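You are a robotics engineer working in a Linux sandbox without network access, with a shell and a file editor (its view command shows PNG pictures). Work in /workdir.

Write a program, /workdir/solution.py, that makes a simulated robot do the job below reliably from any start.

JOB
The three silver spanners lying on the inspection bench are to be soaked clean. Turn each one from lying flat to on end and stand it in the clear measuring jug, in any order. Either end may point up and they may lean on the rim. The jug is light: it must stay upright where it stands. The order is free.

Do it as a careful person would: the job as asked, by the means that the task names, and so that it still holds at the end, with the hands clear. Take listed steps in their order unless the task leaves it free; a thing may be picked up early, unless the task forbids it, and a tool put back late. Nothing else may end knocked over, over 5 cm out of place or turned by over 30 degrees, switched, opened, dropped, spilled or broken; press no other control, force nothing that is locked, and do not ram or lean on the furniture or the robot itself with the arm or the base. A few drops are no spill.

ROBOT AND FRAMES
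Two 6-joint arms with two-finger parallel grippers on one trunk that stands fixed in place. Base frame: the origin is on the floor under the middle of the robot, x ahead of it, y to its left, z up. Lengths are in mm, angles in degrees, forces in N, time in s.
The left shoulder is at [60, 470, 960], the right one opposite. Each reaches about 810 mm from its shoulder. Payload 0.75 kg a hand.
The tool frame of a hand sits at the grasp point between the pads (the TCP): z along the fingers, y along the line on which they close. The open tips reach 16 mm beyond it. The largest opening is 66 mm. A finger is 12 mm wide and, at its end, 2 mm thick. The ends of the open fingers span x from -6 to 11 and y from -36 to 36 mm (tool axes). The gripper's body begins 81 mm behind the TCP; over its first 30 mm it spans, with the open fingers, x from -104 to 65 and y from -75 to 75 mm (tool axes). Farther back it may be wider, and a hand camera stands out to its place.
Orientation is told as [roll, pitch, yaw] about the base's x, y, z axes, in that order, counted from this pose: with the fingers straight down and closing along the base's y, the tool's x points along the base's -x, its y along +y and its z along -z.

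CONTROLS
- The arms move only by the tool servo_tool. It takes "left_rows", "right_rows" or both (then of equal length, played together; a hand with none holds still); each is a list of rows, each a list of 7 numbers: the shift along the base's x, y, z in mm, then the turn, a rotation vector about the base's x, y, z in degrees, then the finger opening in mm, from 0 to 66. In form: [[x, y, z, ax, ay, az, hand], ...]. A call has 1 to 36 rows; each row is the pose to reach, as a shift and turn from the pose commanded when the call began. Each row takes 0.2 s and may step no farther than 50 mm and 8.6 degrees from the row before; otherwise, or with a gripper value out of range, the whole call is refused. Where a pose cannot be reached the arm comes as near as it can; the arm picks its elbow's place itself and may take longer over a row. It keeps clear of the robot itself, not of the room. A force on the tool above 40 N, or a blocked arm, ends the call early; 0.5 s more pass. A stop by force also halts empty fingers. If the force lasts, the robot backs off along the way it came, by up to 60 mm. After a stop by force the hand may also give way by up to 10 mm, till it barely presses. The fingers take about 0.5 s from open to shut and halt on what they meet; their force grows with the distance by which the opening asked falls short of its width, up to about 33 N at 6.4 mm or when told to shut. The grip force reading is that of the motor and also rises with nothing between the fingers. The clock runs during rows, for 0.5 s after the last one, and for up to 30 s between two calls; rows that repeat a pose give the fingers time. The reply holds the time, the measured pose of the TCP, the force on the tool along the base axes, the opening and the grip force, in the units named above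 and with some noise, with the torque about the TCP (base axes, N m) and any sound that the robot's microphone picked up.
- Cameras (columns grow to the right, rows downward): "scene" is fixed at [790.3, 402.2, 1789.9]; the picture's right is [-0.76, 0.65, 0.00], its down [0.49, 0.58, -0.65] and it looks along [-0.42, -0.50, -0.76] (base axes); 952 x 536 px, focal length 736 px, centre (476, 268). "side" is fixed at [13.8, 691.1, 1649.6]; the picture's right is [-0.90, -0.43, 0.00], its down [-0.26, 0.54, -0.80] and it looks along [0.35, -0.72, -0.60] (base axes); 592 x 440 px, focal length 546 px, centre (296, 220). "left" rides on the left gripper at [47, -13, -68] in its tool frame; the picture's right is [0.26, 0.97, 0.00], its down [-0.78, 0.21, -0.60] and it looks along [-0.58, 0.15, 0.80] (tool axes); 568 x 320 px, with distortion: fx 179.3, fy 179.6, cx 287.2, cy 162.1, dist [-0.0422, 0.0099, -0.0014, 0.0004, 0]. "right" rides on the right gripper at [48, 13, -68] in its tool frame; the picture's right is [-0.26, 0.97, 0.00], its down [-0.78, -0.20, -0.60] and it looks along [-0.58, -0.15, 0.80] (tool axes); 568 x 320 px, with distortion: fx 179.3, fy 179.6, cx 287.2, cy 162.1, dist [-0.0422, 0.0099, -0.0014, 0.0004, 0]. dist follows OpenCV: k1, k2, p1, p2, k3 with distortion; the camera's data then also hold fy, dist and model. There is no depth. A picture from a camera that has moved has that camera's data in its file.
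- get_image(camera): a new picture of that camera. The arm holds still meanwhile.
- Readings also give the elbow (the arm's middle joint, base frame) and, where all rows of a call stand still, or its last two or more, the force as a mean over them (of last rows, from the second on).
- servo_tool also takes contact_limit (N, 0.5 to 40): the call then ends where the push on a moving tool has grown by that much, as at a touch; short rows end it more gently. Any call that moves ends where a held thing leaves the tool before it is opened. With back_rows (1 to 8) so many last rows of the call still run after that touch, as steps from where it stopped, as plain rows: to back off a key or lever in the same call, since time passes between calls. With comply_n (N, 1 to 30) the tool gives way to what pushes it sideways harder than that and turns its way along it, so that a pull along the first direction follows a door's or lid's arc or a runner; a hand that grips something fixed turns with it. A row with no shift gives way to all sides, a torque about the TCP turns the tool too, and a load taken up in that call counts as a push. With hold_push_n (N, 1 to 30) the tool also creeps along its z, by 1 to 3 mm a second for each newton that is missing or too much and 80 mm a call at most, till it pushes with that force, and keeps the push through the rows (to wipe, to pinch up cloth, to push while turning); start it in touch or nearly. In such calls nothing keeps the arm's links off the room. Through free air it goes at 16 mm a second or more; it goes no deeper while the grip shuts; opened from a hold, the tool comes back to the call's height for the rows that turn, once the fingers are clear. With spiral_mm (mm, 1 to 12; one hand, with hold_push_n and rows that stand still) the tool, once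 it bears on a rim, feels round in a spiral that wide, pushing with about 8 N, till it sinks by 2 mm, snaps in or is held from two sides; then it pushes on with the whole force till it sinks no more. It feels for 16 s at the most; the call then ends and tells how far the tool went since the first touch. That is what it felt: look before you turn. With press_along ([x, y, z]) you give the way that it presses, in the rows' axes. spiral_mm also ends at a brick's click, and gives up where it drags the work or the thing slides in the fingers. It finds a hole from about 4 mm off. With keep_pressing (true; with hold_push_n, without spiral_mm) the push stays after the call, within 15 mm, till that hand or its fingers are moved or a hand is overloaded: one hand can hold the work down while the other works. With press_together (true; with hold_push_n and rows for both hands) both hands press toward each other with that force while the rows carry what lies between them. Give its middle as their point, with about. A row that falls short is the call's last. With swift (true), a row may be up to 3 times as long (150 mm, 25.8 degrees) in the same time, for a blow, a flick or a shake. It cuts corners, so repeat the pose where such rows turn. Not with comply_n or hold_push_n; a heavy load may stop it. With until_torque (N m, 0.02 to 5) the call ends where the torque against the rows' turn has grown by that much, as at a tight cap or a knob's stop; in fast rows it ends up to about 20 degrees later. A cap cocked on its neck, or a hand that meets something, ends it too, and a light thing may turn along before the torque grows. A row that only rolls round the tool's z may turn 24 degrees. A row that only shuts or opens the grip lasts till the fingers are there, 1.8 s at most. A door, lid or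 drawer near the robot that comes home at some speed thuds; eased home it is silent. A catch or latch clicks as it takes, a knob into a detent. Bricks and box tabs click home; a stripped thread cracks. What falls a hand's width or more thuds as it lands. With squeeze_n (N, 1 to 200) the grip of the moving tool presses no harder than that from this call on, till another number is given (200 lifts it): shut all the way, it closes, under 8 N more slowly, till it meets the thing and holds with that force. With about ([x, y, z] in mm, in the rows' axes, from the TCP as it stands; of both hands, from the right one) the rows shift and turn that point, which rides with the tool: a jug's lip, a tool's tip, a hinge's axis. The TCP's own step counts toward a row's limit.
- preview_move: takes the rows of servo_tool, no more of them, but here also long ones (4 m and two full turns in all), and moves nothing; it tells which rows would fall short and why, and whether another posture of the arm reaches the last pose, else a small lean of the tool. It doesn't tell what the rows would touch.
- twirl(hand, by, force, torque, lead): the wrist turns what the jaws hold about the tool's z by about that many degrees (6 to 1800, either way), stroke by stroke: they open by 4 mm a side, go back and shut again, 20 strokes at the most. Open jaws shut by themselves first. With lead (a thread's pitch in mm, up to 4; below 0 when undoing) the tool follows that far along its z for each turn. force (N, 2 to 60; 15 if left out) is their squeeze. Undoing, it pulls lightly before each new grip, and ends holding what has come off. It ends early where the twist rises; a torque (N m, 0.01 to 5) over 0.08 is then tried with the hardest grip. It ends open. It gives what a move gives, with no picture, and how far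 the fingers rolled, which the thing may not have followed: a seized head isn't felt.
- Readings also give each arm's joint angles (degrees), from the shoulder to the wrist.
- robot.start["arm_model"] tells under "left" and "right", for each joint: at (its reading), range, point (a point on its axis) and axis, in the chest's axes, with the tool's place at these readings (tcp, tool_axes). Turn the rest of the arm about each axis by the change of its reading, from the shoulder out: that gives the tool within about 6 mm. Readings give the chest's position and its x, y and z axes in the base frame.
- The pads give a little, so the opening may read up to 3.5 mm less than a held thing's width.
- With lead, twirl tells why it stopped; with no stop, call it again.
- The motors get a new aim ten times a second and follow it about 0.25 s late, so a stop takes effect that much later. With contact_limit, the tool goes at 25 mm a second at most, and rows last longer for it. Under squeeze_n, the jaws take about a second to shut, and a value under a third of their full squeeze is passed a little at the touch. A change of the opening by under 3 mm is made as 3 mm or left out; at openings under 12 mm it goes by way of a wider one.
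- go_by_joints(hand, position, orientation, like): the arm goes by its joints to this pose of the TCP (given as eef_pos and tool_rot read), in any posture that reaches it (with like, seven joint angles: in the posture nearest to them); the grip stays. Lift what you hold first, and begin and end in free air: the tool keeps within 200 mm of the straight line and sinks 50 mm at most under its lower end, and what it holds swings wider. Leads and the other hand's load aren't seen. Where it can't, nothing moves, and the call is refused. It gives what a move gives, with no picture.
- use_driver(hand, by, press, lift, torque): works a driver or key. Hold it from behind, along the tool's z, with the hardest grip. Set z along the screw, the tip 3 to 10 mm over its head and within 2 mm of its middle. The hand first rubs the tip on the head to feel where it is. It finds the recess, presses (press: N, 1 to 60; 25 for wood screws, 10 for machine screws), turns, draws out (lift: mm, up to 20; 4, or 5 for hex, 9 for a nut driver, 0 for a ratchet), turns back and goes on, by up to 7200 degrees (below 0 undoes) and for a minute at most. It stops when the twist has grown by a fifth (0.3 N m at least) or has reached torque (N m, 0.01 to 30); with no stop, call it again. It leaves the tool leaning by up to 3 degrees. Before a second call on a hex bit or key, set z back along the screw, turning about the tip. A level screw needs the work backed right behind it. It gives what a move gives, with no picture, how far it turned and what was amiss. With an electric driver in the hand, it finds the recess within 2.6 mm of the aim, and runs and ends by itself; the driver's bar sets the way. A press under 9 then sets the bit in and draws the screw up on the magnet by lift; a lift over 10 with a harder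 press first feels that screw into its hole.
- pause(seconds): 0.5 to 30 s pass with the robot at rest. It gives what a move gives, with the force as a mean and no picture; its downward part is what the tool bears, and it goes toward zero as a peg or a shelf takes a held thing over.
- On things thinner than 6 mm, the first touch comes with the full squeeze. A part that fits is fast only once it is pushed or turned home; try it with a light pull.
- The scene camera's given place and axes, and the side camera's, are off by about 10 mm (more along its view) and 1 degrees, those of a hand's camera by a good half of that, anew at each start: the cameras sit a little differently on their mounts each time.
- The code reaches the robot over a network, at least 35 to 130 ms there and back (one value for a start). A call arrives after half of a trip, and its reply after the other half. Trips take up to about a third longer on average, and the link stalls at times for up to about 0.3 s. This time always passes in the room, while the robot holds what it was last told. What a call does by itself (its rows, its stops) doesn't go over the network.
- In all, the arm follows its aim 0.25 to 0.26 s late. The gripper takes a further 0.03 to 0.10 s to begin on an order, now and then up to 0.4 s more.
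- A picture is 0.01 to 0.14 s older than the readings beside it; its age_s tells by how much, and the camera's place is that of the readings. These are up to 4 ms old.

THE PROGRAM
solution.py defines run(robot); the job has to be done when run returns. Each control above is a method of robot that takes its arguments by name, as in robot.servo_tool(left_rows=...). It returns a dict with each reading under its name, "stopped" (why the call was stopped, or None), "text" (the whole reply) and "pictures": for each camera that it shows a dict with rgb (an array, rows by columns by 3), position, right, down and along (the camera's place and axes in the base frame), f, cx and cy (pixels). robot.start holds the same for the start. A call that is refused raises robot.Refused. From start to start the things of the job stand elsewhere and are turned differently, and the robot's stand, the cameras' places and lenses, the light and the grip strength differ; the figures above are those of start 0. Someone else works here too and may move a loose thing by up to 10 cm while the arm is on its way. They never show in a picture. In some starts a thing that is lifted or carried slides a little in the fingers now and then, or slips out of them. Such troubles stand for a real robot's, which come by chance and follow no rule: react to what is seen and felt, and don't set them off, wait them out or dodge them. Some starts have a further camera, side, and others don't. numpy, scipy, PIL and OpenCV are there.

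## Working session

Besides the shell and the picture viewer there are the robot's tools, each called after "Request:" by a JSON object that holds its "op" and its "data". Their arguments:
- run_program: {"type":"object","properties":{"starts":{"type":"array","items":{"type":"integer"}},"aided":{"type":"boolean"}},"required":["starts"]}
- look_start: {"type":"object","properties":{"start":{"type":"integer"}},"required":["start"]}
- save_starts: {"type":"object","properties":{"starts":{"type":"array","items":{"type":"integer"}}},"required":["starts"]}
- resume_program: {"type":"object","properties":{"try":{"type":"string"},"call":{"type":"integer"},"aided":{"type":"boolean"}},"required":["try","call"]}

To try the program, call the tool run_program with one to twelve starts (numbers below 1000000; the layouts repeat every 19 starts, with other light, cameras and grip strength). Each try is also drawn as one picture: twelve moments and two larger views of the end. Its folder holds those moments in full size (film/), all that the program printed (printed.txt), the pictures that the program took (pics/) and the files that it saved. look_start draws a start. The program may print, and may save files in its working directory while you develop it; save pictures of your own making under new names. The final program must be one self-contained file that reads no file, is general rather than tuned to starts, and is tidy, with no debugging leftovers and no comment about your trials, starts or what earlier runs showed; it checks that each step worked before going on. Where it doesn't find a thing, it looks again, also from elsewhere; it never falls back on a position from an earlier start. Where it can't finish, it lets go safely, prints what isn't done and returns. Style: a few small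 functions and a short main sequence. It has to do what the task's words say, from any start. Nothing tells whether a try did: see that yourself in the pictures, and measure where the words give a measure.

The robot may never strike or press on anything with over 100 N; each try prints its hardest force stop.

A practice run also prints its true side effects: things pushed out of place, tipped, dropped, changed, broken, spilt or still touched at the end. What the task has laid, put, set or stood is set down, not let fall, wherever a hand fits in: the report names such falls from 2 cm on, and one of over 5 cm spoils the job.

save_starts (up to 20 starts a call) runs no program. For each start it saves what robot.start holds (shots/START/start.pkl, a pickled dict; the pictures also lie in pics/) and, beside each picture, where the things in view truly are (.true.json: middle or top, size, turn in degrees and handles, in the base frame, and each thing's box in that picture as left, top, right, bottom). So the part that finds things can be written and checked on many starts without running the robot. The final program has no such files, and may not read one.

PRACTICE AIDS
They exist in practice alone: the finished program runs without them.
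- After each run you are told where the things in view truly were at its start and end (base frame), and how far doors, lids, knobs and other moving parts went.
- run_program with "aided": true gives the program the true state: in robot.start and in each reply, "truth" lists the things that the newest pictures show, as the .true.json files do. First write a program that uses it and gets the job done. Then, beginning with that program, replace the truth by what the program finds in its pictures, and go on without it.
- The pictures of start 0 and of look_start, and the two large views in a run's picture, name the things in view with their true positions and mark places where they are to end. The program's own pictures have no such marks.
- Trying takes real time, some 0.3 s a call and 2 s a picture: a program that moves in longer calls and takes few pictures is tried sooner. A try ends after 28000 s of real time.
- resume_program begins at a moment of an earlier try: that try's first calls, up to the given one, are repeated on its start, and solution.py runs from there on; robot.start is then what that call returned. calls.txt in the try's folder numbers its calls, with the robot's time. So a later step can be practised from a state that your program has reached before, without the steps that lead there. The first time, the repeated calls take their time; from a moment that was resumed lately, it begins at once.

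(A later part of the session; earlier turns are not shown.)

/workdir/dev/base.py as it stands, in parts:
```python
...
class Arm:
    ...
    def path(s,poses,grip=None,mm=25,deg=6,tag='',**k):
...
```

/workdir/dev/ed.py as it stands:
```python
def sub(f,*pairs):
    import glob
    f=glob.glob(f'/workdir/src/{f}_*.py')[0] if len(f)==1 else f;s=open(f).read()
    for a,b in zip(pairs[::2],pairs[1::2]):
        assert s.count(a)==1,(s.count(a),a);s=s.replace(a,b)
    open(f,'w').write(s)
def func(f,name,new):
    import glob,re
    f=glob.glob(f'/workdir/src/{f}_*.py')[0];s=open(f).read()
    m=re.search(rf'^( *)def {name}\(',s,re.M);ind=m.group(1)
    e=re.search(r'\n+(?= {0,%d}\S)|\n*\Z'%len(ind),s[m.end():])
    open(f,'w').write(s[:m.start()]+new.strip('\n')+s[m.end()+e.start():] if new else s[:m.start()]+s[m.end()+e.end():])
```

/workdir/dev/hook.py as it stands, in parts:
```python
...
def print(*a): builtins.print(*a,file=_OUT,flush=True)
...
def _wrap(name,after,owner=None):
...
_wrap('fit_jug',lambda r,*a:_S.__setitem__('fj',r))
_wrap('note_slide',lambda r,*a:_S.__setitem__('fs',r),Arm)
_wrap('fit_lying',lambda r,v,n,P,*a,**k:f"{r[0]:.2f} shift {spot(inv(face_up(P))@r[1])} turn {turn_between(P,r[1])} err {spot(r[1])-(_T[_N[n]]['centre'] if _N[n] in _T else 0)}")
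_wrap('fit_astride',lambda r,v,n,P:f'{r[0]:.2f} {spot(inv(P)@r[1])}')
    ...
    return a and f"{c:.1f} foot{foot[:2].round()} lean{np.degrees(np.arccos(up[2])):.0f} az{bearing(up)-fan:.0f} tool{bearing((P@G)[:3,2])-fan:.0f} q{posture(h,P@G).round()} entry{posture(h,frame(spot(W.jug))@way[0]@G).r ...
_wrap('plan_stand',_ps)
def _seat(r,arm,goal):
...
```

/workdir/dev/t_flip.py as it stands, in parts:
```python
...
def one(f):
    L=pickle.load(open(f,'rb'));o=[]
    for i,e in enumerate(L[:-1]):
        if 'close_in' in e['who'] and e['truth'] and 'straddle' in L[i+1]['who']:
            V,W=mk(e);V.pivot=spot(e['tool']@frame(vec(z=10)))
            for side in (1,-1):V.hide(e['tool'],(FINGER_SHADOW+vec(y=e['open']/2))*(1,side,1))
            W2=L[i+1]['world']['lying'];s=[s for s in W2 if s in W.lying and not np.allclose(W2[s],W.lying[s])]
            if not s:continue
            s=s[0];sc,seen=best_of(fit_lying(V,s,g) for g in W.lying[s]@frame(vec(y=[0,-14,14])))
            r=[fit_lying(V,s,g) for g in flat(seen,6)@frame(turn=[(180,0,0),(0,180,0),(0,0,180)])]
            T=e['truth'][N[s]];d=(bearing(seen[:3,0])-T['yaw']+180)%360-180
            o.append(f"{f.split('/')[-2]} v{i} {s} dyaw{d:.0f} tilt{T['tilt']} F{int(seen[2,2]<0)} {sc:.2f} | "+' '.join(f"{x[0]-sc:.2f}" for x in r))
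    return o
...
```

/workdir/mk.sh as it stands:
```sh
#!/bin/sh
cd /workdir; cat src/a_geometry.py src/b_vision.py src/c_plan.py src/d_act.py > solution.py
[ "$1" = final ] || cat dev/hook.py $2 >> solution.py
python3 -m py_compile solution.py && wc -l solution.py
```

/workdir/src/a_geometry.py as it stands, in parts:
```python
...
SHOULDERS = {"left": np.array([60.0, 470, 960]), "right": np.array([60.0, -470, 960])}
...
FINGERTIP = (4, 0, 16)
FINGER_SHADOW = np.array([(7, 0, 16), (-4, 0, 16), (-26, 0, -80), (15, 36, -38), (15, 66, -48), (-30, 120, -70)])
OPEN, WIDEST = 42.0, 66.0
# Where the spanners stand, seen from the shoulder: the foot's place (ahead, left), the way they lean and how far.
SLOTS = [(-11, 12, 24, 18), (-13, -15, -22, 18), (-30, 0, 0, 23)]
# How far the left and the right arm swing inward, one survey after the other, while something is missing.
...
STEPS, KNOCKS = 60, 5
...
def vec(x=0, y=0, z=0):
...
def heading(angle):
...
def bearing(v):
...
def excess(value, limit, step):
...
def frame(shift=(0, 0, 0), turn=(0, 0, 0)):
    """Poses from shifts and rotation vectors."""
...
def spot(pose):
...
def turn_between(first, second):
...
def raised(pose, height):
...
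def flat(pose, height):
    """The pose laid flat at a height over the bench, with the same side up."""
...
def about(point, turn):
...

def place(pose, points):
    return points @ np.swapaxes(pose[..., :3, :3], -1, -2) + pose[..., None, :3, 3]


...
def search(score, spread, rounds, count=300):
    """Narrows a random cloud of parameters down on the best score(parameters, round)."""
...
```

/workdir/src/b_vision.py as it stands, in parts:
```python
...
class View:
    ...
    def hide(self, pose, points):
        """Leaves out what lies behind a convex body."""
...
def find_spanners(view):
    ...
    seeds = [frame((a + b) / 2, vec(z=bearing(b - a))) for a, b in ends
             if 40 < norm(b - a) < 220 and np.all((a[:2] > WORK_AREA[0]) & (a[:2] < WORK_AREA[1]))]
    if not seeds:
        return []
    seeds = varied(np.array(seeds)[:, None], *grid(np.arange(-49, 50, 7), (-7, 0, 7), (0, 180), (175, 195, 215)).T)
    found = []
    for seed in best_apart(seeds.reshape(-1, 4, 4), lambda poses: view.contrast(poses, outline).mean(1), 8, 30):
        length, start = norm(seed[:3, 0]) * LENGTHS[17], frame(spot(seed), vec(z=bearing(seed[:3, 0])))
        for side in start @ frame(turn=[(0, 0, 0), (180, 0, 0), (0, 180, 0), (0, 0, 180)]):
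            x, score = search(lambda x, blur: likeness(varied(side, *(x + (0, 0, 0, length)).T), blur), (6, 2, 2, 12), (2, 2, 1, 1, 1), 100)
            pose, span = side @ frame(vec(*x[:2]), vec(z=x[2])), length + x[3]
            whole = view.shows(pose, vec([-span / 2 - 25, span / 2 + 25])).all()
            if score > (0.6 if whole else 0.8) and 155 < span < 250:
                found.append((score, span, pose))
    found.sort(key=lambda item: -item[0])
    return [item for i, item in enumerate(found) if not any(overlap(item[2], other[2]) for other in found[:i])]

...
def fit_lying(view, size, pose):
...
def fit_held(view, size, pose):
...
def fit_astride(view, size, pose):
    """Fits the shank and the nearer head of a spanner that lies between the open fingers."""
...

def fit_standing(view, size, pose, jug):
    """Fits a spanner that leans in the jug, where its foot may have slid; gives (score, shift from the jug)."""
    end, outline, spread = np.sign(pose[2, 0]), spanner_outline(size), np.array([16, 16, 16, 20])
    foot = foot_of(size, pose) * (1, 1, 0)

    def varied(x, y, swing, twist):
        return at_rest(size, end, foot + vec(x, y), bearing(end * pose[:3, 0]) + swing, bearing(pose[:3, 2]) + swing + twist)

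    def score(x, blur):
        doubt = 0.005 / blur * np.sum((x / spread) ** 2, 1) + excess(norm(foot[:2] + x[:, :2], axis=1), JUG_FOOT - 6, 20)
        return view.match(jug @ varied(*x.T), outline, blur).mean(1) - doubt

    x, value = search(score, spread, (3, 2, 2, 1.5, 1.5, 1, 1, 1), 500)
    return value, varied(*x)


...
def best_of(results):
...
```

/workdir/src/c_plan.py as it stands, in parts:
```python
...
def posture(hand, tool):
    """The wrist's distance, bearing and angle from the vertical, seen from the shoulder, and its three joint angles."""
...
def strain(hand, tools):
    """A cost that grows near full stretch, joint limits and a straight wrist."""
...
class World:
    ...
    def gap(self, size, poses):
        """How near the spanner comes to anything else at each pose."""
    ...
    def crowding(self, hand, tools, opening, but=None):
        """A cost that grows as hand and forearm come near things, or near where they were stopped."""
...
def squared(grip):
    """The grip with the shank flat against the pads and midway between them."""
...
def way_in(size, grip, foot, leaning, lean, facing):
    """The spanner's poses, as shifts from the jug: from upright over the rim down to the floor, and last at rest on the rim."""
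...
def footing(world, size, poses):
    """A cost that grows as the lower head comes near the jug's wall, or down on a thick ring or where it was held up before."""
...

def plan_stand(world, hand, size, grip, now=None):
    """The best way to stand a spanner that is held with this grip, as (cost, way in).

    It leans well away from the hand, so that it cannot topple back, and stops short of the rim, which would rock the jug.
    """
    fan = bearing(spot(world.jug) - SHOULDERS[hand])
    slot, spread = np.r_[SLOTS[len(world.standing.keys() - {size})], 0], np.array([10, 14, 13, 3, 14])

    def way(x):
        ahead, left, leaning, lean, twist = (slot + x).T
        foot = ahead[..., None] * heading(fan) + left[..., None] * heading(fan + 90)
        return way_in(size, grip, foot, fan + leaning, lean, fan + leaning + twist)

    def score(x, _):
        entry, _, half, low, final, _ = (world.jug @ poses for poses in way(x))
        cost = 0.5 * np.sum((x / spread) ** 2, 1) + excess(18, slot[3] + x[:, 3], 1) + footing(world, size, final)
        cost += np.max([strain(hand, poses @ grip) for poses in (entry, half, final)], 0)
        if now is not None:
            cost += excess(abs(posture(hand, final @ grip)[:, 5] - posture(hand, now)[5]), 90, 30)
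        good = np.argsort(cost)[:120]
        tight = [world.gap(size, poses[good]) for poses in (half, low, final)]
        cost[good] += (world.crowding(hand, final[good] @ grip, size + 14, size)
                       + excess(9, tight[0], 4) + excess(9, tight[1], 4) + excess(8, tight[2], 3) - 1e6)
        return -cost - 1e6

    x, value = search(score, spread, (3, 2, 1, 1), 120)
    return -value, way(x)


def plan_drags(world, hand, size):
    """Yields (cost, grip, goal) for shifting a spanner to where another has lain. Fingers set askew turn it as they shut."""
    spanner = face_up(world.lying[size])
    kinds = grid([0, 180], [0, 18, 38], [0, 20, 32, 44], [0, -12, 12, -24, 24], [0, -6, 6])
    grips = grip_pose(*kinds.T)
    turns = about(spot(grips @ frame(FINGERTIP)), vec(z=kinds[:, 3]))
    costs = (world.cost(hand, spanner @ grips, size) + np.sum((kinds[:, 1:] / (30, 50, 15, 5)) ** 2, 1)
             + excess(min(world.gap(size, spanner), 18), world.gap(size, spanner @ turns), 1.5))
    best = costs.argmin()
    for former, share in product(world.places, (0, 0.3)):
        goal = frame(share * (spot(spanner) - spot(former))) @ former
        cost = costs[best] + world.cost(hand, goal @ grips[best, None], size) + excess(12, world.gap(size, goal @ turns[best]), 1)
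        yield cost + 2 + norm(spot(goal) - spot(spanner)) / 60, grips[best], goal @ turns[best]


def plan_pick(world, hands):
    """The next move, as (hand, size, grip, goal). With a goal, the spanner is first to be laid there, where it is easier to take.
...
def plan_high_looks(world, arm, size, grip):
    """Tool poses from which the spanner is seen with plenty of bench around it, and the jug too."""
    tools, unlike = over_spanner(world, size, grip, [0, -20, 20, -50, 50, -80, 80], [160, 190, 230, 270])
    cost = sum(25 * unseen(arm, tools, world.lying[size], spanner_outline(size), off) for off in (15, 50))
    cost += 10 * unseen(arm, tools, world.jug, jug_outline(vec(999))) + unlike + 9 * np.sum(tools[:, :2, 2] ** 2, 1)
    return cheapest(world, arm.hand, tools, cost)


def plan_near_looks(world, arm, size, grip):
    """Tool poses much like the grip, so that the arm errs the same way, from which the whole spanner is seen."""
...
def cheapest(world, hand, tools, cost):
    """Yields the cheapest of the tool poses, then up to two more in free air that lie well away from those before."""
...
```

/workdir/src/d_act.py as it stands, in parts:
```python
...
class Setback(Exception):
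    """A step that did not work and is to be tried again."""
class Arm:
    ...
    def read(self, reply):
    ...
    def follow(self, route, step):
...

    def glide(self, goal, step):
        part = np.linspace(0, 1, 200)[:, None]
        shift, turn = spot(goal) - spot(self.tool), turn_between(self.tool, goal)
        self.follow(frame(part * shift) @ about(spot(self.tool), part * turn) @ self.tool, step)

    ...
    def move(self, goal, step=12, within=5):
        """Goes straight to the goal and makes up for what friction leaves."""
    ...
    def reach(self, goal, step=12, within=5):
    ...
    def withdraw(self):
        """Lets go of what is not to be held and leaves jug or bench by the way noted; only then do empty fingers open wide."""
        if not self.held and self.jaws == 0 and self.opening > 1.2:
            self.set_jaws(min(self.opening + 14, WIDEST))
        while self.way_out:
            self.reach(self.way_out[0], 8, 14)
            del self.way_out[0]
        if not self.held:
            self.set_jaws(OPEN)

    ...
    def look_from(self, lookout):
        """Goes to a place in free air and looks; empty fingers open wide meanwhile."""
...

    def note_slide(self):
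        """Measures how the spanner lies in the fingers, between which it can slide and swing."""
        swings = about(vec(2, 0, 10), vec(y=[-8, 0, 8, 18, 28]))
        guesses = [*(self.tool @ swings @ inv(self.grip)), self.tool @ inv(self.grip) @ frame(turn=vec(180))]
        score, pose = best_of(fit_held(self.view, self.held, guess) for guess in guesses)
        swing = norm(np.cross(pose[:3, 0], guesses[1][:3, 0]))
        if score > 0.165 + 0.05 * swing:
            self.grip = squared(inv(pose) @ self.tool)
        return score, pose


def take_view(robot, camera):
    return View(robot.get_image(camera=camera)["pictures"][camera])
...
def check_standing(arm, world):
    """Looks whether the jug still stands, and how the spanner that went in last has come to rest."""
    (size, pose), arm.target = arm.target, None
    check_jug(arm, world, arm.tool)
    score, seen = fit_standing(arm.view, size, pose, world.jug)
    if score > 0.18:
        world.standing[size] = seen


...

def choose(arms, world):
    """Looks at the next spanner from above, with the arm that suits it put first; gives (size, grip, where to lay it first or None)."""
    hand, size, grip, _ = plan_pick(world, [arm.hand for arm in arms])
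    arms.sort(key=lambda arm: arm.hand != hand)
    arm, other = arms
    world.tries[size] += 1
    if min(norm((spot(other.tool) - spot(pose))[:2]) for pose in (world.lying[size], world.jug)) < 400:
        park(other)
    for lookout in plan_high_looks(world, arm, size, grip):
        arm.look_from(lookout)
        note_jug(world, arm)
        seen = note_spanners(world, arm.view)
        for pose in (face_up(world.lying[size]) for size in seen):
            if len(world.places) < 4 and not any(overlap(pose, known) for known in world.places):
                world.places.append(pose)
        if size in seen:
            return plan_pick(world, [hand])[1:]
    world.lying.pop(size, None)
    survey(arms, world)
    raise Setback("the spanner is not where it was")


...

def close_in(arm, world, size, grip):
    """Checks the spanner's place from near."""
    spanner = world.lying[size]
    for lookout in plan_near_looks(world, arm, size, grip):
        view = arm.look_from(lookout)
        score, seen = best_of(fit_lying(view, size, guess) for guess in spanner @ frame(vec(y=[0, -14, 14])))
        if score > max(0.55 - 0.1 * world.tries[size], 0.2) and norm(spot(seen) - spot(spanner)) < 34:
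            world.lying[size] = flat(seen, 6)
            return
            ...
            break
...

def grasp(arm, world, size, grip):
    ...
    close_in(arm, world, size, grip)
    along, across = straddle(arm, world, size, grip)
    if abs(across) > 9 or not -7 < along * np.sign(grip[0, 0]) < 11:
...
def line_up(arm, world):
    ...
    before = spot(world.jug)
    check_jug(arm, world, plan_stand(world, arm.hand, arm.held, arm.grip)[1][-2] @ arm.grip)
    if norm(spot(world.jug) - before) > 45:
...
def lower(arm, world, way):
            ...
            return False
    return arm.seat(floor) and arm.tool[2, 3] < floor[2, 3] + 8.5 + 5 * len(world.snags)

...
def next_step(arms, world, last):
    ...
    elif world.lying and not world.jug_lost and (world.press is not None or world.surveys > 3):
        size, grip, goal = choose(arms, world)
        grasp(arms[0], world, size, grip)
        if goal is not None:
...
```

View /tmp/s.png

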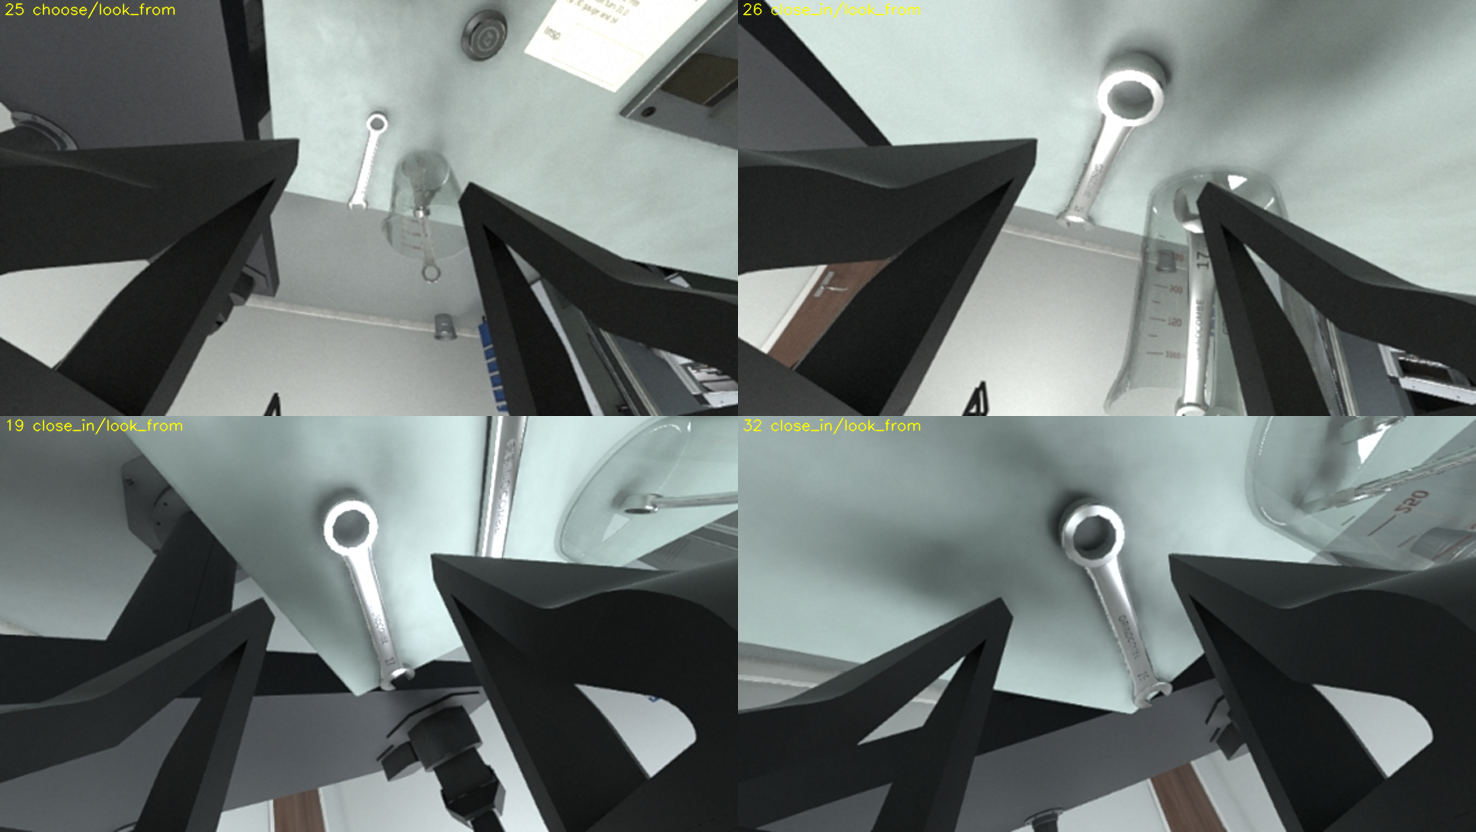

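```bash
cd /workdir/dev && python3 - <<'E'
s=open('t_flip.py').read()
s=s.replace("r=[fit_lying(V,s,g) for g in flat(seen,6)@frame(turn=[(180,0,0),(0,180,0),(0,0,180)])]","G=seen@frame(turn=[(0,0,0),(180,0,0),(0,180,0),(0,0,180)]);r=[fit_lying(V,s,g)[0] for g in G];q=[fit_astride(V,s,g)[0] for g in G]")
s=s[:s.index("            o.append")]+"""            o.append((f"{f.split('/')[-2]} v{i} {s} dyaw{d:.0f}",max(r[:2]),max(r[2:]),max(q[:2]),max(q[2:])))
    return o
from multiprocessing import Pool
R=sum(Pool(2).map(one,sorted(glob.glob('/workdir/runs/03[12]*/log.pkl'))),[])
R.sort(key=lambda r:r[3]-r[4])
for r in R[:14]+sorted(R,key=lambda r:r[1]-r[2])[:6]:print(r[0],' '.join(f'{x:.2f}' for x in r[1:]))
"""
open('t_flip.py','w').write(s)
E
export OMP_NUM_THREADS=1 OPENBLAS_NUM_THREADS=1; time python3 t_flip.py | sed 's/_start/_/'
```

```text
032_311 v26 19 dyaw179 0.56 0.62 0.14 0.26
031_304 v22 19 dyaw1 0.77 0.42 0.22 0.24
031_200 v20 19 dyaw1 0.66 0.54 0.22 0.24
032_315 v3 13 dyaw-2 0.91 0.49 0.25 0.27
032_316 v19 19 dyaw-3 0.85 0.55 0.23 0.23
031_306 v3 13 dyaw2 0.90 0.50 0.22 0.22
031_304 v3 13 dyaw1 0.90 0.57 0.19 0.20
032_310 v3 13 dyaw2 0.86 0.54 0.21 0.21
031_304 v11 17 dyaw1 0.82 0.40 0.21 0.21
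032_312 v3 13 dyaw-2 0.90 0.53 0.19 0.18
032_312 v13 17 dyaw-0 0.74 0.41 0.18 0.17
031_5 v16 17 dyaw2 0.79 0.44 0.27 0.25
032_315 v11 17 dyaw-6 0.69 0.54 0.23 0.21
032_310 v11 17 dyaw1 0.85 0.49 0.23 0.21
032_311 v26 19 dyaw179 0.56 0.62 0.14 0.26
031_5 v19 17 dyaw-0 0.53 0.56 0.27 0.22
031_5 v32 19 dyaw1 0.55 0.53 0.26 0.19
031_200 v29 19 dyaw2 0.58 0.53 0.22 0.15
031_302 v24 19 dyaw2 0.59 0.51 0.34 0.19
031_303 v13 13 dyaw-3 0.73 0.62 0.28 0.18
real	0m40.172s
user	1m8.384s
sys	0m2.844s
```

```bash
cd /workdir && cp -r src src_032 && cat > /tmp/e.py <<'E'
import sys;sys.path.insert(0,'/workdir/dev')
from ed import *
sub('a','''def place(pose, points):''','''def blend(first, second, count):
    """Poses on the straight way from the first to the second."""
    part = np.linspace(0, 1, count)[:, None]
    return frame(part * spot(second - first)) @ about(spot(first), part * turn_between(first, second)) @ first


def all_ways_round(pose):
    """A spanner as it is, turned over, and both of these end for end."""
    return pose @ frame(turn=[(0, 0, 0), (180, 0, 0), (0, 180, 0), (0, 0, 180)])


def place(pose, points):''',
'''# Where the spanners stand, seen from the shoulder: the foot's place (ahead, left), the way they lean and how far.
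SLOTS = [(-11, 12, 24, 18), (-13, -15, -22, 18), (-30, 0, 0, 23)]''',
'''# Where the spanners stand, seen from the shoulder: the foot's place (ahead, aside), the way they lean and how far.
SLOTS = [(-9, -10, 24, 18), (-22, -16, 14, 18), (-24, 19, 0, 21)]''')
sub('b','for side in start @ frame(turn=[(0, 0, 0), (180, 0, 0), (0, 180, 0), (0, 0, 180)]):','for side in all_ways_round(start):',
'''def fit_standing(view''','''def fit_from_near(view, size, pose):
    """Fits a lying spanner whose nearer head is large enough to show which end is which."""
    ways = all_ways_round(best_of(fit_lying(view, size, guess) for guess in pose @ frame(vec(y=[0, -14, 14])))[1])
    fits = [fit_lying(view, size, way) for way in ways]
    scores = [score + fit_astride(view, size, way)[0] for (score, _), way in zip(fits, ways)]
    return fits[np.argmax(np.add(scores, (0.06, 0.02, 0, 0)))]


def fit_standing(view''')
sub('c','''        goal = frame(share * (spot(spanner) - spot(former))) @ former
        cost = costs[best] + world.cost(hand, goal @ grips[best, None], size) + excess(12, world.gap(size, goal @ turns[best]), 1)
        yield cost + 2 + norm(spot(goal) - spot(spanner)) / 60, grips[best], goal @ turns[best]
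''','''        goal = frame(share * spot(spanner - former)) @ former @ frame(turn=vec(z=180 * (former[:3, 0] @ spanner[:3, 0] < 0)))
        tools = raised(blend(spanner @ grip, goal @ grip, 6), [0, 24, 24, 24, 24, 0])
        tight, gaps = world.cost(hand, tools, size), world.gap(size, tools @ inv(grip) @ turn)
        cost = max(costs.min(), tight[1:-1].max()) + tight[-1] + excess(12, gaps[-1], 1) + excess(min(gaps[0], 10), gaps[1:-1].min(), 1)
        yield cost + 2 + norm(spot(goal - spanner)) / 60, grip, goal @ turn
''','''    best = costs.argmin()
    for former''','''    grip, turn = grips[costs.argmin()], turns[costs.argmin()]
    for former''',
'''    return cheapest(world, arm.hand, tools, cost)


def plan_near''','''    return cheapest(world, arm.hand, tools, cost + tools[:, 2, 3] / 60)


def plan_near''')
func('c','plan_stand','''
def plan_stand(world, hand, size, grip, now=None):
    """The best way to stand a spanner that is held with this grip, as (cost, way in).

    It leans well away from the hand, so that it cannot topple back, and stops short of the rim, which would rock the jug.
    """
    fan = bearing(spot(world.jug) - SHOULDERS[hand])
    slot, spread = np.r_[SLOTS[len(world.standing.keys() - {size})], 0, 0], np.array([10, 10, 13, 3, 14, 1])

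    def way(x):
        ahead, aside, leaning, lean, twist, mirror = (slot + x).T
        left, leaning, twist = np.sign(mirror) * np.array([aside, leaning, twist])
        foot = ahead[..., None] * heading(fan) + left[..., None] * heading(fan + 90)
        return way_in(size, grip, foot, fan + leaning, lean, fan + leaning + twist)

    def score(x, _):
        entry, _, half, low, final, _ = (world.jug @ poses for poses in way(x))
        cost = 0.5 * np.sum((x / spread)[:, :5] ** 2, 1) + excess(18, slot[3] + x[:, 3], 1) + footing(world, size, final)
        cost += np.max([strain(hand, poses @ grip) for poses in (entry, half, final)], 0)
        if now is not None:
            cost += excess(abs(posture(hand, final @ grip)[:, 5] - posture(hand, now)[5]), 90, 40)
        good = np.argsort(cost)[:160]
        tight = [world.gap(size, poses[good]) for poses in (half, low, final)]
        cost[good] += (world.crowding(hand, final[good] @ grip, size + 14, size)
                       + excess(9, tight[0], 4) + excess(9, tight[1], 4) + excess(8, tight[2], 3) - 1e6)
        return -cost - 1e6

    x, value = search(score, spread, (3, 2, 1, 1) if now is None else (3, 3, 2, 2, 1, 1), 160)
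    return -value, way(x)
''')
func('d','glide','''
    def glide(self, goal, step):
        self.follow(blend(self.tool, goal, 200), step)
''')
func('d','note_slide','''
    def note_slide(self):
        """Measures how the spanner lies in the fingers, between which it can slide and swing."""
        self.view.hide(self.tool, (FINGER_SHADOW + vec(y=self.opening / 2 + 1.2)) * (1, np.sign(self.mount[1, 3]), 1))
        spanner = inv(self.grip) @ frame(vec(z=spot(self.grip @ frame(FINGERTIP))[2] - 2 * np.sign(self.grip[2, 2])))
        guesses = [*(self.tool @ about(vec(2, 0, 10), vec(y=[0, -8, 8, 18, 28])) @ spanner), self.tool @ spanner @ frame(turn=vec(180))]
        fits = [fit_held(self.view, self.held, guess) for guess in guesses]
        score, pose = best_of((score - 0.1 * norm(np.cross(pose[:3, 0], guesses[0][:3, 0])), pose) for score, pose in fits)
        if score > 0.14:
            self.grip = squared(inv(pose) @ self.tool)
        return score, pose
''')
sub('d','''        while self.way_out:
            self.reach(self.way_out[0], 8, 14)''','''        while self.way_out and self.world.knocks <= KNOCKS:
            self.move(self.way_out[0], 8, 14)''',
'''    score, seen = fit_standing(arm.view, size, pose, world.jug)
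    if score > 0.18:
        world.standing[size] = seen
''','''    for swings, least in (([0], 0.18), ([50, -50, 100, -100, 150, -150], 0.22)):
        score, seen = best_of(fit_standing(arm.view, size, guess, world.jug) for guess in frame(turn=vec(z=swings)) @ pose)
        if score > least:
            world.standing[size] = seen
            return
''',
'plan_stand(world, arm.hand, arm.held, arm.grip)[1][-2]','plan_stand(world, arm.hand, arm.held, arm.grip, arm.tool)[1][-2]',
'floor[2, 3] + 8.5 + 5 * len(world.snags)','floor[2, 3] + (8.5 if world.standing else 16) + 5 * len(world.snags)',
'''    """Looks at the next spanner from above, with the arm that suits it put first; gives (size, grip, where to lay it first or None)."""''',
'''    """Looks at the next spanner from above, with the arm that suits it put first."""''',
'''            return plan_pick(world, [hand])[1:]
''','''            return
''',
'''    close_in(arm, world, size, grip)
    along, across''','''    along, across''',
'''        size, grip, goal = choose(arms, world)
''','''        choose(arms, world)
        size, grip, goal = close_in(arms[0], world)
''')
func('d','close_in','''
def look_closely(arm, world, size, grip):
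    """Checks the spanner's place from near and tells whether its ends lie as was thought."""
    spanner = world.lying[size]
    for lookout in plan_near_looks(world, arm, size, grip):
        score, seen = fit_from_near(arm.look_from(lookout), size, spanner)
        if score > max(0.55 - 0.1 * world.tries[size], 0.2) and norm(spot(seen - spanner)) < 34:
            world.lying[size] = flat(seen, 6)
            return seen[:3, 0] @ spanner[:3, 0] > 0
        if world.tries[size] < 2:
            break
    raise Setback("the spanner has moved")


def close_in(arm, world):
    """Brings the hand near the spanner that it is to take; gives (size, grip, where to lay it first or None)."""
    for _ in range(2):
        _, size, grip, goal = plan_pick(world, [arm.hand])
        if look_closely(arm, world, size, grip):
            return size, grip, goal
    raise Setback("the spanner's ends cannot be told apart")
''')
sub('/workdir/dev/hook.py',"_wrap('fit_lying'","_wrap('fit_from_near'")
E
python3 /tmp/e.py && ./mk.sh && cd dev && export OMP_NUM_THREADS=1 OPENBLAS_NUM_THREADS=1 && time python3 t_slot.py 031,032
```

```text
1239 solution.py
real	0m18.068s
user	0m30.204s
sys	0m1.662s
```

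View /tmp/s.png

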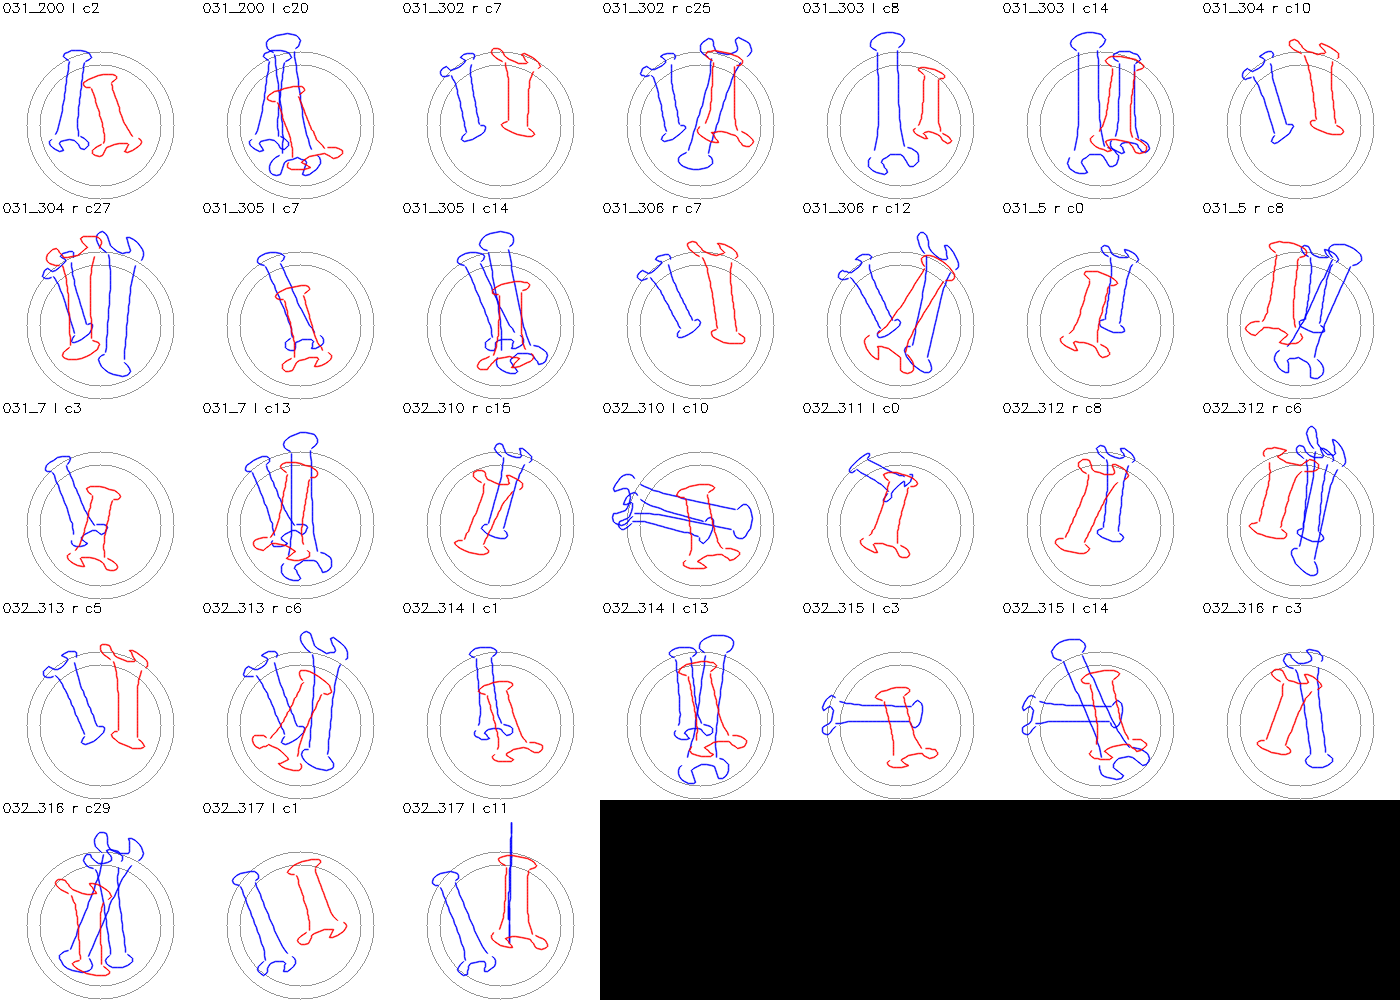

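Request:
{"op": "run_program", "data": {"starts": [311,317,320,321,322,323,324,325], "aided": true}}

```text
start 311: the program ran to its end; ended at 360 s after 181 calls; force stops 2, the hardest at 40 N; side effects: none; picture: runs/033_start311/film.png
truly, at the start (base frame, mm): nineteen millimetre spanner middle [390.0, 150.0, 865.0], turned -90.0 degrees; measuring jug middle [515.0, 110.0, 932.0], turned 0.0 degrees; seventeen millimetre spanner middle [330.0, 150.0, 865.0], turned -90.0 degrees; thirteen millimetre spanner middle [270.0, 150.0, 864.0], turned -90.0 degrees; press ram middle [360.0, 400.0, 1052.0], slid to -0.0 (shut 0.0, open 60.0); press lever middle [402.0, 456.0, 1180.0], turned to -0.0 degrees (shut 0.0, open 100.0); steel end plug middle [500.0, 320.0, 871.0], turned -90.0 degrees; steel end plug middle [510.0, 390.0, 871.0], turned -20.0 degrees; steel end plug middle [495.0, 465.0, 871.0], turned 50.0 degrees
truly, at the end (base frame, mm): nineteen millimetre spanner middle [506.0, 112.0, 961.0], turned 151.0 degrees; measuring jug middle [508.0, 114.0, 932.0], turned 0.0 degrees; seventeen millimetre spanner middle [498.0, 95.0, 951.0], turned 137.0 degrees; thirteen millimetre spanner middle [505.0, 106.0, 941.0], turned 169.0 degrees; press ram middle [360.0, 400.0, 1052.0], slid to 0.0 (shut 0.0, open 60.0); press lever middle [402.0, 456.0, 1180.0], turned to -0.0 degrees (shut 0.0, open 100.0); oil can middle [360.0, 700.0, 953.0], turned -15.0 degrees; steel end plug middle [495.0, 465.0, 871.0], turned 50.0 degrees
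truly, parts that move: press ram slides from 0 (shut) to 60 (open) mm: -0 at the start, -0 to -0 on the way, 0 at the end; press lever turns from 0 (shut) to 100 (open) degrees: -0 at the start, -0 to -0 on the way, -0 at the end; jaw drawer slides from 0 (shut) to 380 (open) mm: 0 at the start, 0 to 0 on the way, 0 at the end

start 317: the program ran to its end; ended at 382 s after 178 calls; force stops 0; side effects: none; picture: runs/033_start317/film.png
truly, at the start (base frame, mm): nineteen millimetre spanner middle [390.0, 150.0, 865.0], turned -90.0 degrees; measuring jug middle [515.0, 110.0, 932.0], turned 0.0 degrees; seventeen millimetre spanner middle [330.0, 150.0, 865.0], turned -90.0 degrees; thirteen millimetre spanner middle [270.0, 150.0, 864.0], turned -90.0 degrees; press ram middle [360.0, 400.0, 1052.0], slid to -0.0 (shut 0.0, open 60.0); press lever middle [402.0, 456.0, 1180.0], turned to -0.0 degrees (shut 0.0, open 100.0); steel end plug middle [500.0, 320.0, 871.0], turned -90.0 degrees; steel end plug middle [510.0, 390.0, 871.0], turned -20.0 degrees; steel end plug middle [495.0, 465.0, 871.0], turned 50.0 degrees
truly, at the end (base frame, mm): nineteen millimetre spanner middle [504.0, 121.0, 960.0], turned 154.0 degrees; measuring jug middle [497.0, 112.0, 932.0], turned -6.0 degrees; seventeen millimetre spanner middle [487.0, 96.0, 950.0], turned 142.0 degrees; thirteen millimetre spanner middle [491.0, 105.0, 940.0], turned 164.0 degrees; press lever middle [402.0, 456.0, 1180.0], turned to -0.0 degrees (shut 0.0, open 100.0); press ram middle [360.0, 400.0, 1052.0], slid to -0.0 (shut 0.0, open 60.0); oil can middle [360.0, 700.0, 953.0], turned -15.0 degrees; steel end plug middle [495.0, 465.0, 871.0], turned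 50.0 degrees
truly, parts that move: press ram slides from 0 (shut) to 60 (open) mm: -0 at the start, -0 to -0 on the way, -0 at the end; press lever turns from 0 (shut) to 100 (open) degrees: -0 at the start, -0 to -0 on the way, -0 at the end; jaw drawer slides from 0 (shut) to 380 (open) mm: 0 at the start, 0 to 0 on the way, 0 at the end

start 320: the program ran to its end; ended at 407 s after 200 calls; force stops 0; side effects: none; picture: runs/033_start320/film.png
truly, at the start (base frame, mm): nineteen millimetre spanner middle [490.0, 100.0, 865.0], turned -90.0 degrees; measuring jug middle [615.0, 60.0, 932.0], turned 0.0 degrees; seventeen millimetre spanner middle [430.0, 100.0, 865.0], turned -90.0 degrees; thirteen millimetre spanner middle [370.0, 100.0, 864.0], turned -90.0 degrees; press ram middle [460.0, 350.0, 1052.0], slid to -0.0 (shut 0.0, open 60.0); press lever middle [502.0, 406.0, 1180.0], turned to -0.0 degrees (shut 0.0, open 100.0)
truly, at the end (base frame, mm): nineteen millimetre spanner middle [580.0, 58.0, 957.0], turned 146.0 degrees; measuring jug middle [591.0, 79.0, 932.0], turned 0.0 degrees; seventeen millimetre spanner middle [589.0, 81.0, 953.0], turned 156.0 degrees; thirteen millimetre spanner middle [591.0, 79.0, 940.0], turned 136.0 degrees; press ram middle [460.0, 350.0, 1052.0], slid to -0.0 (shut 0.0, open 60.0); press lever middle [502.0, 406.0, 1180.0], turned to -0.0 degrees (shut 0.0, open 100.0); oil can middle [460.0, 650.0, 953.0], turned -15.0 degrees
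truly, parts that move: press ram slides from 0 (shut) to 60 (open) mm: -0 at the start, -0 to -0 on the way, -0 at the end; press lever turns from 0 (shut) to 100 (open) degrees: -0 at the start, -0 to -0 on the way, -0 at the end; jaw drawer slides from 0 (shut) to 380 (open) mm: 0 at the start, 0 to 0 on the way, 0 at the end; toggle clamp bar turns from -3 (shut) to 100 (open) degrees: 81.1 at the start, 81.1 to 81.1 on the way, 81.1 at the end; toggle clamp link turns from -170 (shut) to 15 (open) degrees: -116.5 at the start, -116.5 to -116.5 on the way, -116.5 at the end

start 321: the program ran to its end; ended at 356 s after 176 calls; force stops 0; side effects: none; picture: runs/033_start321/film.png
truly, at the start (base frame, mm): nineteen millimetre spanner middle [440.0, -50.0, 865.0], turned -90.0 degrees; measuring jug middle [565.0, -90.0, 932.0], turned 0.0 degrees; seventeen millimetre spanner middle [380.0, -50.0, 865.0], turned -90.0 degrees; thirteen millimetre spanner middle [320.0, -50.0, 864.0], turned -90.0 degrees; press lever middle [452.0, 256.0, 1180.0], turned to -0.0 degrees (shut 0.0, open 100.0); oil can middle [410.0, 500.0, 953.0], turned -15.0 degrees; press ram middle [410.0, 200.0, 1052.0], slid to -0.0 (shut 0.0, open 60.0); oil pad tin middle [585.0, 510.0, 870.0], turned -90.0 degrees; rubber stamp middle [600.0, 380.0, 899.0], turned -10.0 degrees
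truly, at the end (base frame, mm): nineteen millimetre spanner middle [556.0, -70.0, 961.0], turned 19.0 degrees; measuring jug middle [562.0, -88.0, 932.0], turned -1.0 degrees; seventeen millimetre spanner middle [560.0, -83.0, 952.0], turned 37.0 degrees; thirteen millimetre spanner middle [560.0, -76.0, 940.0], turned 166.0 degrees; oil can middle [410.0, 500.0, 953.0], turned -15.0 degrees; press lever middle [452.0, 256.0, 1180.0], turned to -0.0 degrees (shut 0.0, open 100.0); press ram middle [410.0, 200.0, 1052.0], slid to -0.0 (shut 0.0, open 60.0)
truly, parts that move: press lever turns from 0 (shut) to 100 (open) degrees: -0 at the start, -0 to -0 on the way, -0 at the end; press ram slides from 0 (shut) to 60 (open) mm: -0 at the start, -0 to -0 on the way, -0 at the end; jaw drawer slides from 0 (shut) to 380 (open) mm: 0 at the start, 0 to 0 on the way, 0 at the end

start 322: the program ran to its end; ended at 323 s after 159 calls; force stops 0; side effects: none; picture: runs/033_start322/film.png
truly, at the start (base frame, mm): nineteen millimetre spanner middle [390.0, 150.0, 865.0], turned -90.0 degrees; measuring jug middle [515.0, 110.0, 932.0], turned 0.0 degrees; seventeen millimetre spanner middle [330.0, 150.0, 865.0], turned -90.0 degrees; thirteen millimetre spanner middle [270.0, 150.0, 864.0], turned -90.0 degrees; press ram middle [360.0, 400.0, 1052.0], slid to -0.0 (shut 0.0, open 60.0); press lever middle [402.0, 456.0, 1180.0], turned to -0.0 degrees (shut 0.0, open 100.0); steel end plug middle [500.0, 320.0, 871.0], turned -90.0 degrees; steel end plug middle [510.0, 390.0, 871.0], turned -20.0 degrees
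truly, at the end (base frame, mm): nineteen millimetre spanner middle [511.0, 120.0, 962.0], turned 152.0 degrees; measuring jug middle [509.0, 113.0, 932.0], turned 1.0 degrees; seventeen millimetre spanner middle [504.0, 100.0, 949.0], turned 154.0 degrees; thirteen millimetre spanner middle [511.0, 109.0, 942.0], turned 171.0 degrees; press lever middle [402.0, 456.0, 1180.0], turned to -0.0 degrees (shut 0.0, open 100.0); press ram middle [360.0, 400.0, 1052.0], slid to -0.0 (shut 0.0, open 60.0); oil can middle [360.0, 700.0, 953.0], turned -15.0 degrees; steel end plug middle [495.0, 465.0, 871.0], turned 50.0 degrees
truly, parts that move: press ram slides from 0 (shut) to 60 (open) mm: -0 at the start, -0 to -0 on the way, -0 at the end; press lever turns from 0 (shut) to 100 (open) degrees: -0 at the start, -0 to -0 on the way, -0 at the end; jaw drawer slides from 0 (shut) to 380 (open) mm: 0 at the start, 0 to 0 on the way, 0 at the end

start 323: the program ran to its end; ended at 357 s after 180 calls; force stops 0; side effects: none; picture: runs/033_start323/film.png
truly, at the start (base frame, mm): nineteen millimetre spanner middle [440.0, -50.0, 865.0], turned -90.0 degrees; measuring jug middle [565.0, -90.0, 932.0], turned 0.0 degrees; seventeen millimetre spanner middle [380.0, -50.0, 865.0], turned -90.0 degrees; thirteen millimetre spanner middle [320.0, -50.0, 864.0], turned -90.0 degrees; press lever middle [452.0, 256.0, 1180.0], turned to -0.0 degrees (shut 0.0, open 100.0); oil can middle [410.0, 500.0, 953.0], turned -15.0 degrees; press ram middle [410.0, 200.0, 1052.0], slid to -0.0 (shut 0.0, open 60.0); oil pad tin middle [585.0, 510.0, 870.0], turned -90.0 degrees; rubber stamp middle [600.0, 380.0, 899.0], turned -10.0 degrees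; steel end plug middle [545.0, 265.0, 871.0], turned 50.0 degrees
truly, at the end (base frame, mm): nineteen millimetre spanner middle [569.0, -99.0, 964.0], turned 41.0 degrees; measuring jug middle [556.0, -91.0, 932.0], turned -6.0 degrees; seventeen millimetre spanner middle [550.0, -80.0, 952.0], turned 38.0 degrees; thirteen millimetre spanner middle [548.0, -73.0, 940.0], turned 4.0 degrees; oil can middle [410.0, 500.0, 953.0], turned -15.0 degrees; press lever middle [452.0, 256.0, 1180.0], turned to -0.0 degrees (shut 0.0, open 100.0); press ram middle [410.0, 200.0, 1052.0], slid to -0.0 (shut 0.0, open 60.0)
truly, parts that move: press lever turns from 0 (shut) to 100 (open) degrees: -0 at the start, -0 to -0 on the way, -0 at the end; press ram slides from 0 (shut) to 60 (open) mm: -0 at the start, -0 to -0 on the way, -0 at the end; jaw drawer slides from 0 (shut) to 380 (open) mm: 0 at the start, 0 to 0 on the way, 0 at the end

start 324: the program ran to its end; ended at 359 s after 182 calls; force stops 0; side effects: none; picture: runs/033_start324/film.png
truly, at the start (base frame, mm): nineteen millimetre spanner middle [390.0, 0.0, 865.0], turned -90.0 degrees; measuring jug middle [515.0, -40.0, 932.0], turned 0.0 degrees; seventeen millimetre spanner middle [330.0, 0.0, 865.0], turned -90.0 degrees; thirteen millimetre spanner middle [270.0, 0.0, 864.0], turned -90.0 degrees; press lever middle [402.0, 306.0, 1180.0], turned to -0.0 degrees (shut 0.0, open 100.0); press ram middle [360.0, 250.0, 1052.0], slid to -0.0 (shut 0.0, open 60.0); oil can middle [360.0, 550.0, 953.0], turned -15.0 degrees; rubber stamp middle [550.0, 430.0, 899.0], turned -10.0 degrees; steel end plug middle [495.0, 315.0, 871.0], turned 50.0 degrees; oil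 pad tin middle [535.0, 560.0, 870.0], turned -90.0 degrees; degreaser spray bottle trigger middle [680.0, 601.0, 1040.0], turned to -0.0 degrees (shut 0.0, open 20.0); steel end plug middle [510.0, 240.0, 871.0], turned -20.0 degrees; degreaser spray bottle middle [680.0, 570.0, 972.0], turned -90.0 degrees
truly, at the end (base frame, mm): nineteen millimetre spanner middle [501.0, -61.0, 957.0], turned 136.0 degrees; measuring jug middle [514.0, -39.0, 932.0], turned 0.0 degrees; seventeen millimetre spanner middle [512.0, -48.0, 950.0], turned 139.0 degrees; thirteen millimetre spanner middle [521.0, -46.0, 945.0], turned 172.0 degrees; press lever middle [402.0, 306.0, 1180.0], turned to -0.0 degrees (shut 0.0, open 100.0); press ram middle [360.0, 250.0, 1052.0], slid to -0.0 (shut 0.0, open 60.0); oil can middle [360.0, 550.0, 953.0], turned -15.0 degrees
truly, parts that move: press lever turns from 0 (shut) to 100 (open) degrees: -0 at the start, -0 to -0 on the way, -0 at the end; press ram slides from 0 (shut) to 60 (open) mm: -0 at the start, -0 to -0 on the way, -0 at the end; degreaser spray bottle trigger turns from 0 (shut) to 20 (open) degrees: -0 at the start, -0 to -0 on the way, -0 at the end; jaw drawer slides from 0 (shut) to 380 (open) mm: 0 at the start, 0 to 0 on the way, 0 at the end

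start 325: the program ran to its end; ended at 319 s after 169 calls; force stops 0; side effects: none; picture: runs/033_start325/film.png
truly, at the start (base frame, mm): nineteen millimetre spanner middle [417.0, -205.0, 865.0], turned -135.0 degrees; measuring jug middle [477.0, -321.0, 932.0], turned -45.0 degrees; seventeen millimetre spanner middle [375.0, -163.0, 865.0], turned -135.0 degrees; thirteen millimetre spanner middle [332.0, -120.0, 864.0], turned -135.0 degrees; press ram middle [573.0, -7.0, 1052.0], slid to -0.0 (shut 0.0, open 60.0)
truly, at the end (base frame, mm): nineteen millimetre spanner middle [487.0, -332.0, 961.0], turned -178.0 degrees; measuring jug middle [477.0, -321.0, 932.0], turned -45.0 degrees; seventeen millimetre spanner middle [479.0, -297.0, 952.0], turned 5.0 degrees; thirteen millimetre spanner middle [482.0, -308.0, 942.0], turned -13.0 degrees
truly, parts that move: press ram slides from 0 (shut) to 60 (open) mm: -0 at the start, -0 to -0 on the way, -0 at the end; jaw drawer slides from 0 (shut) to 380 (open) mm: 0 at the start, 0 to 0 on the way, 0 at the end; press lever turns from 0 (shut) to 100 (open) degrees: -0 at the start, -0 to -0 on the way, -0 at the end
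```

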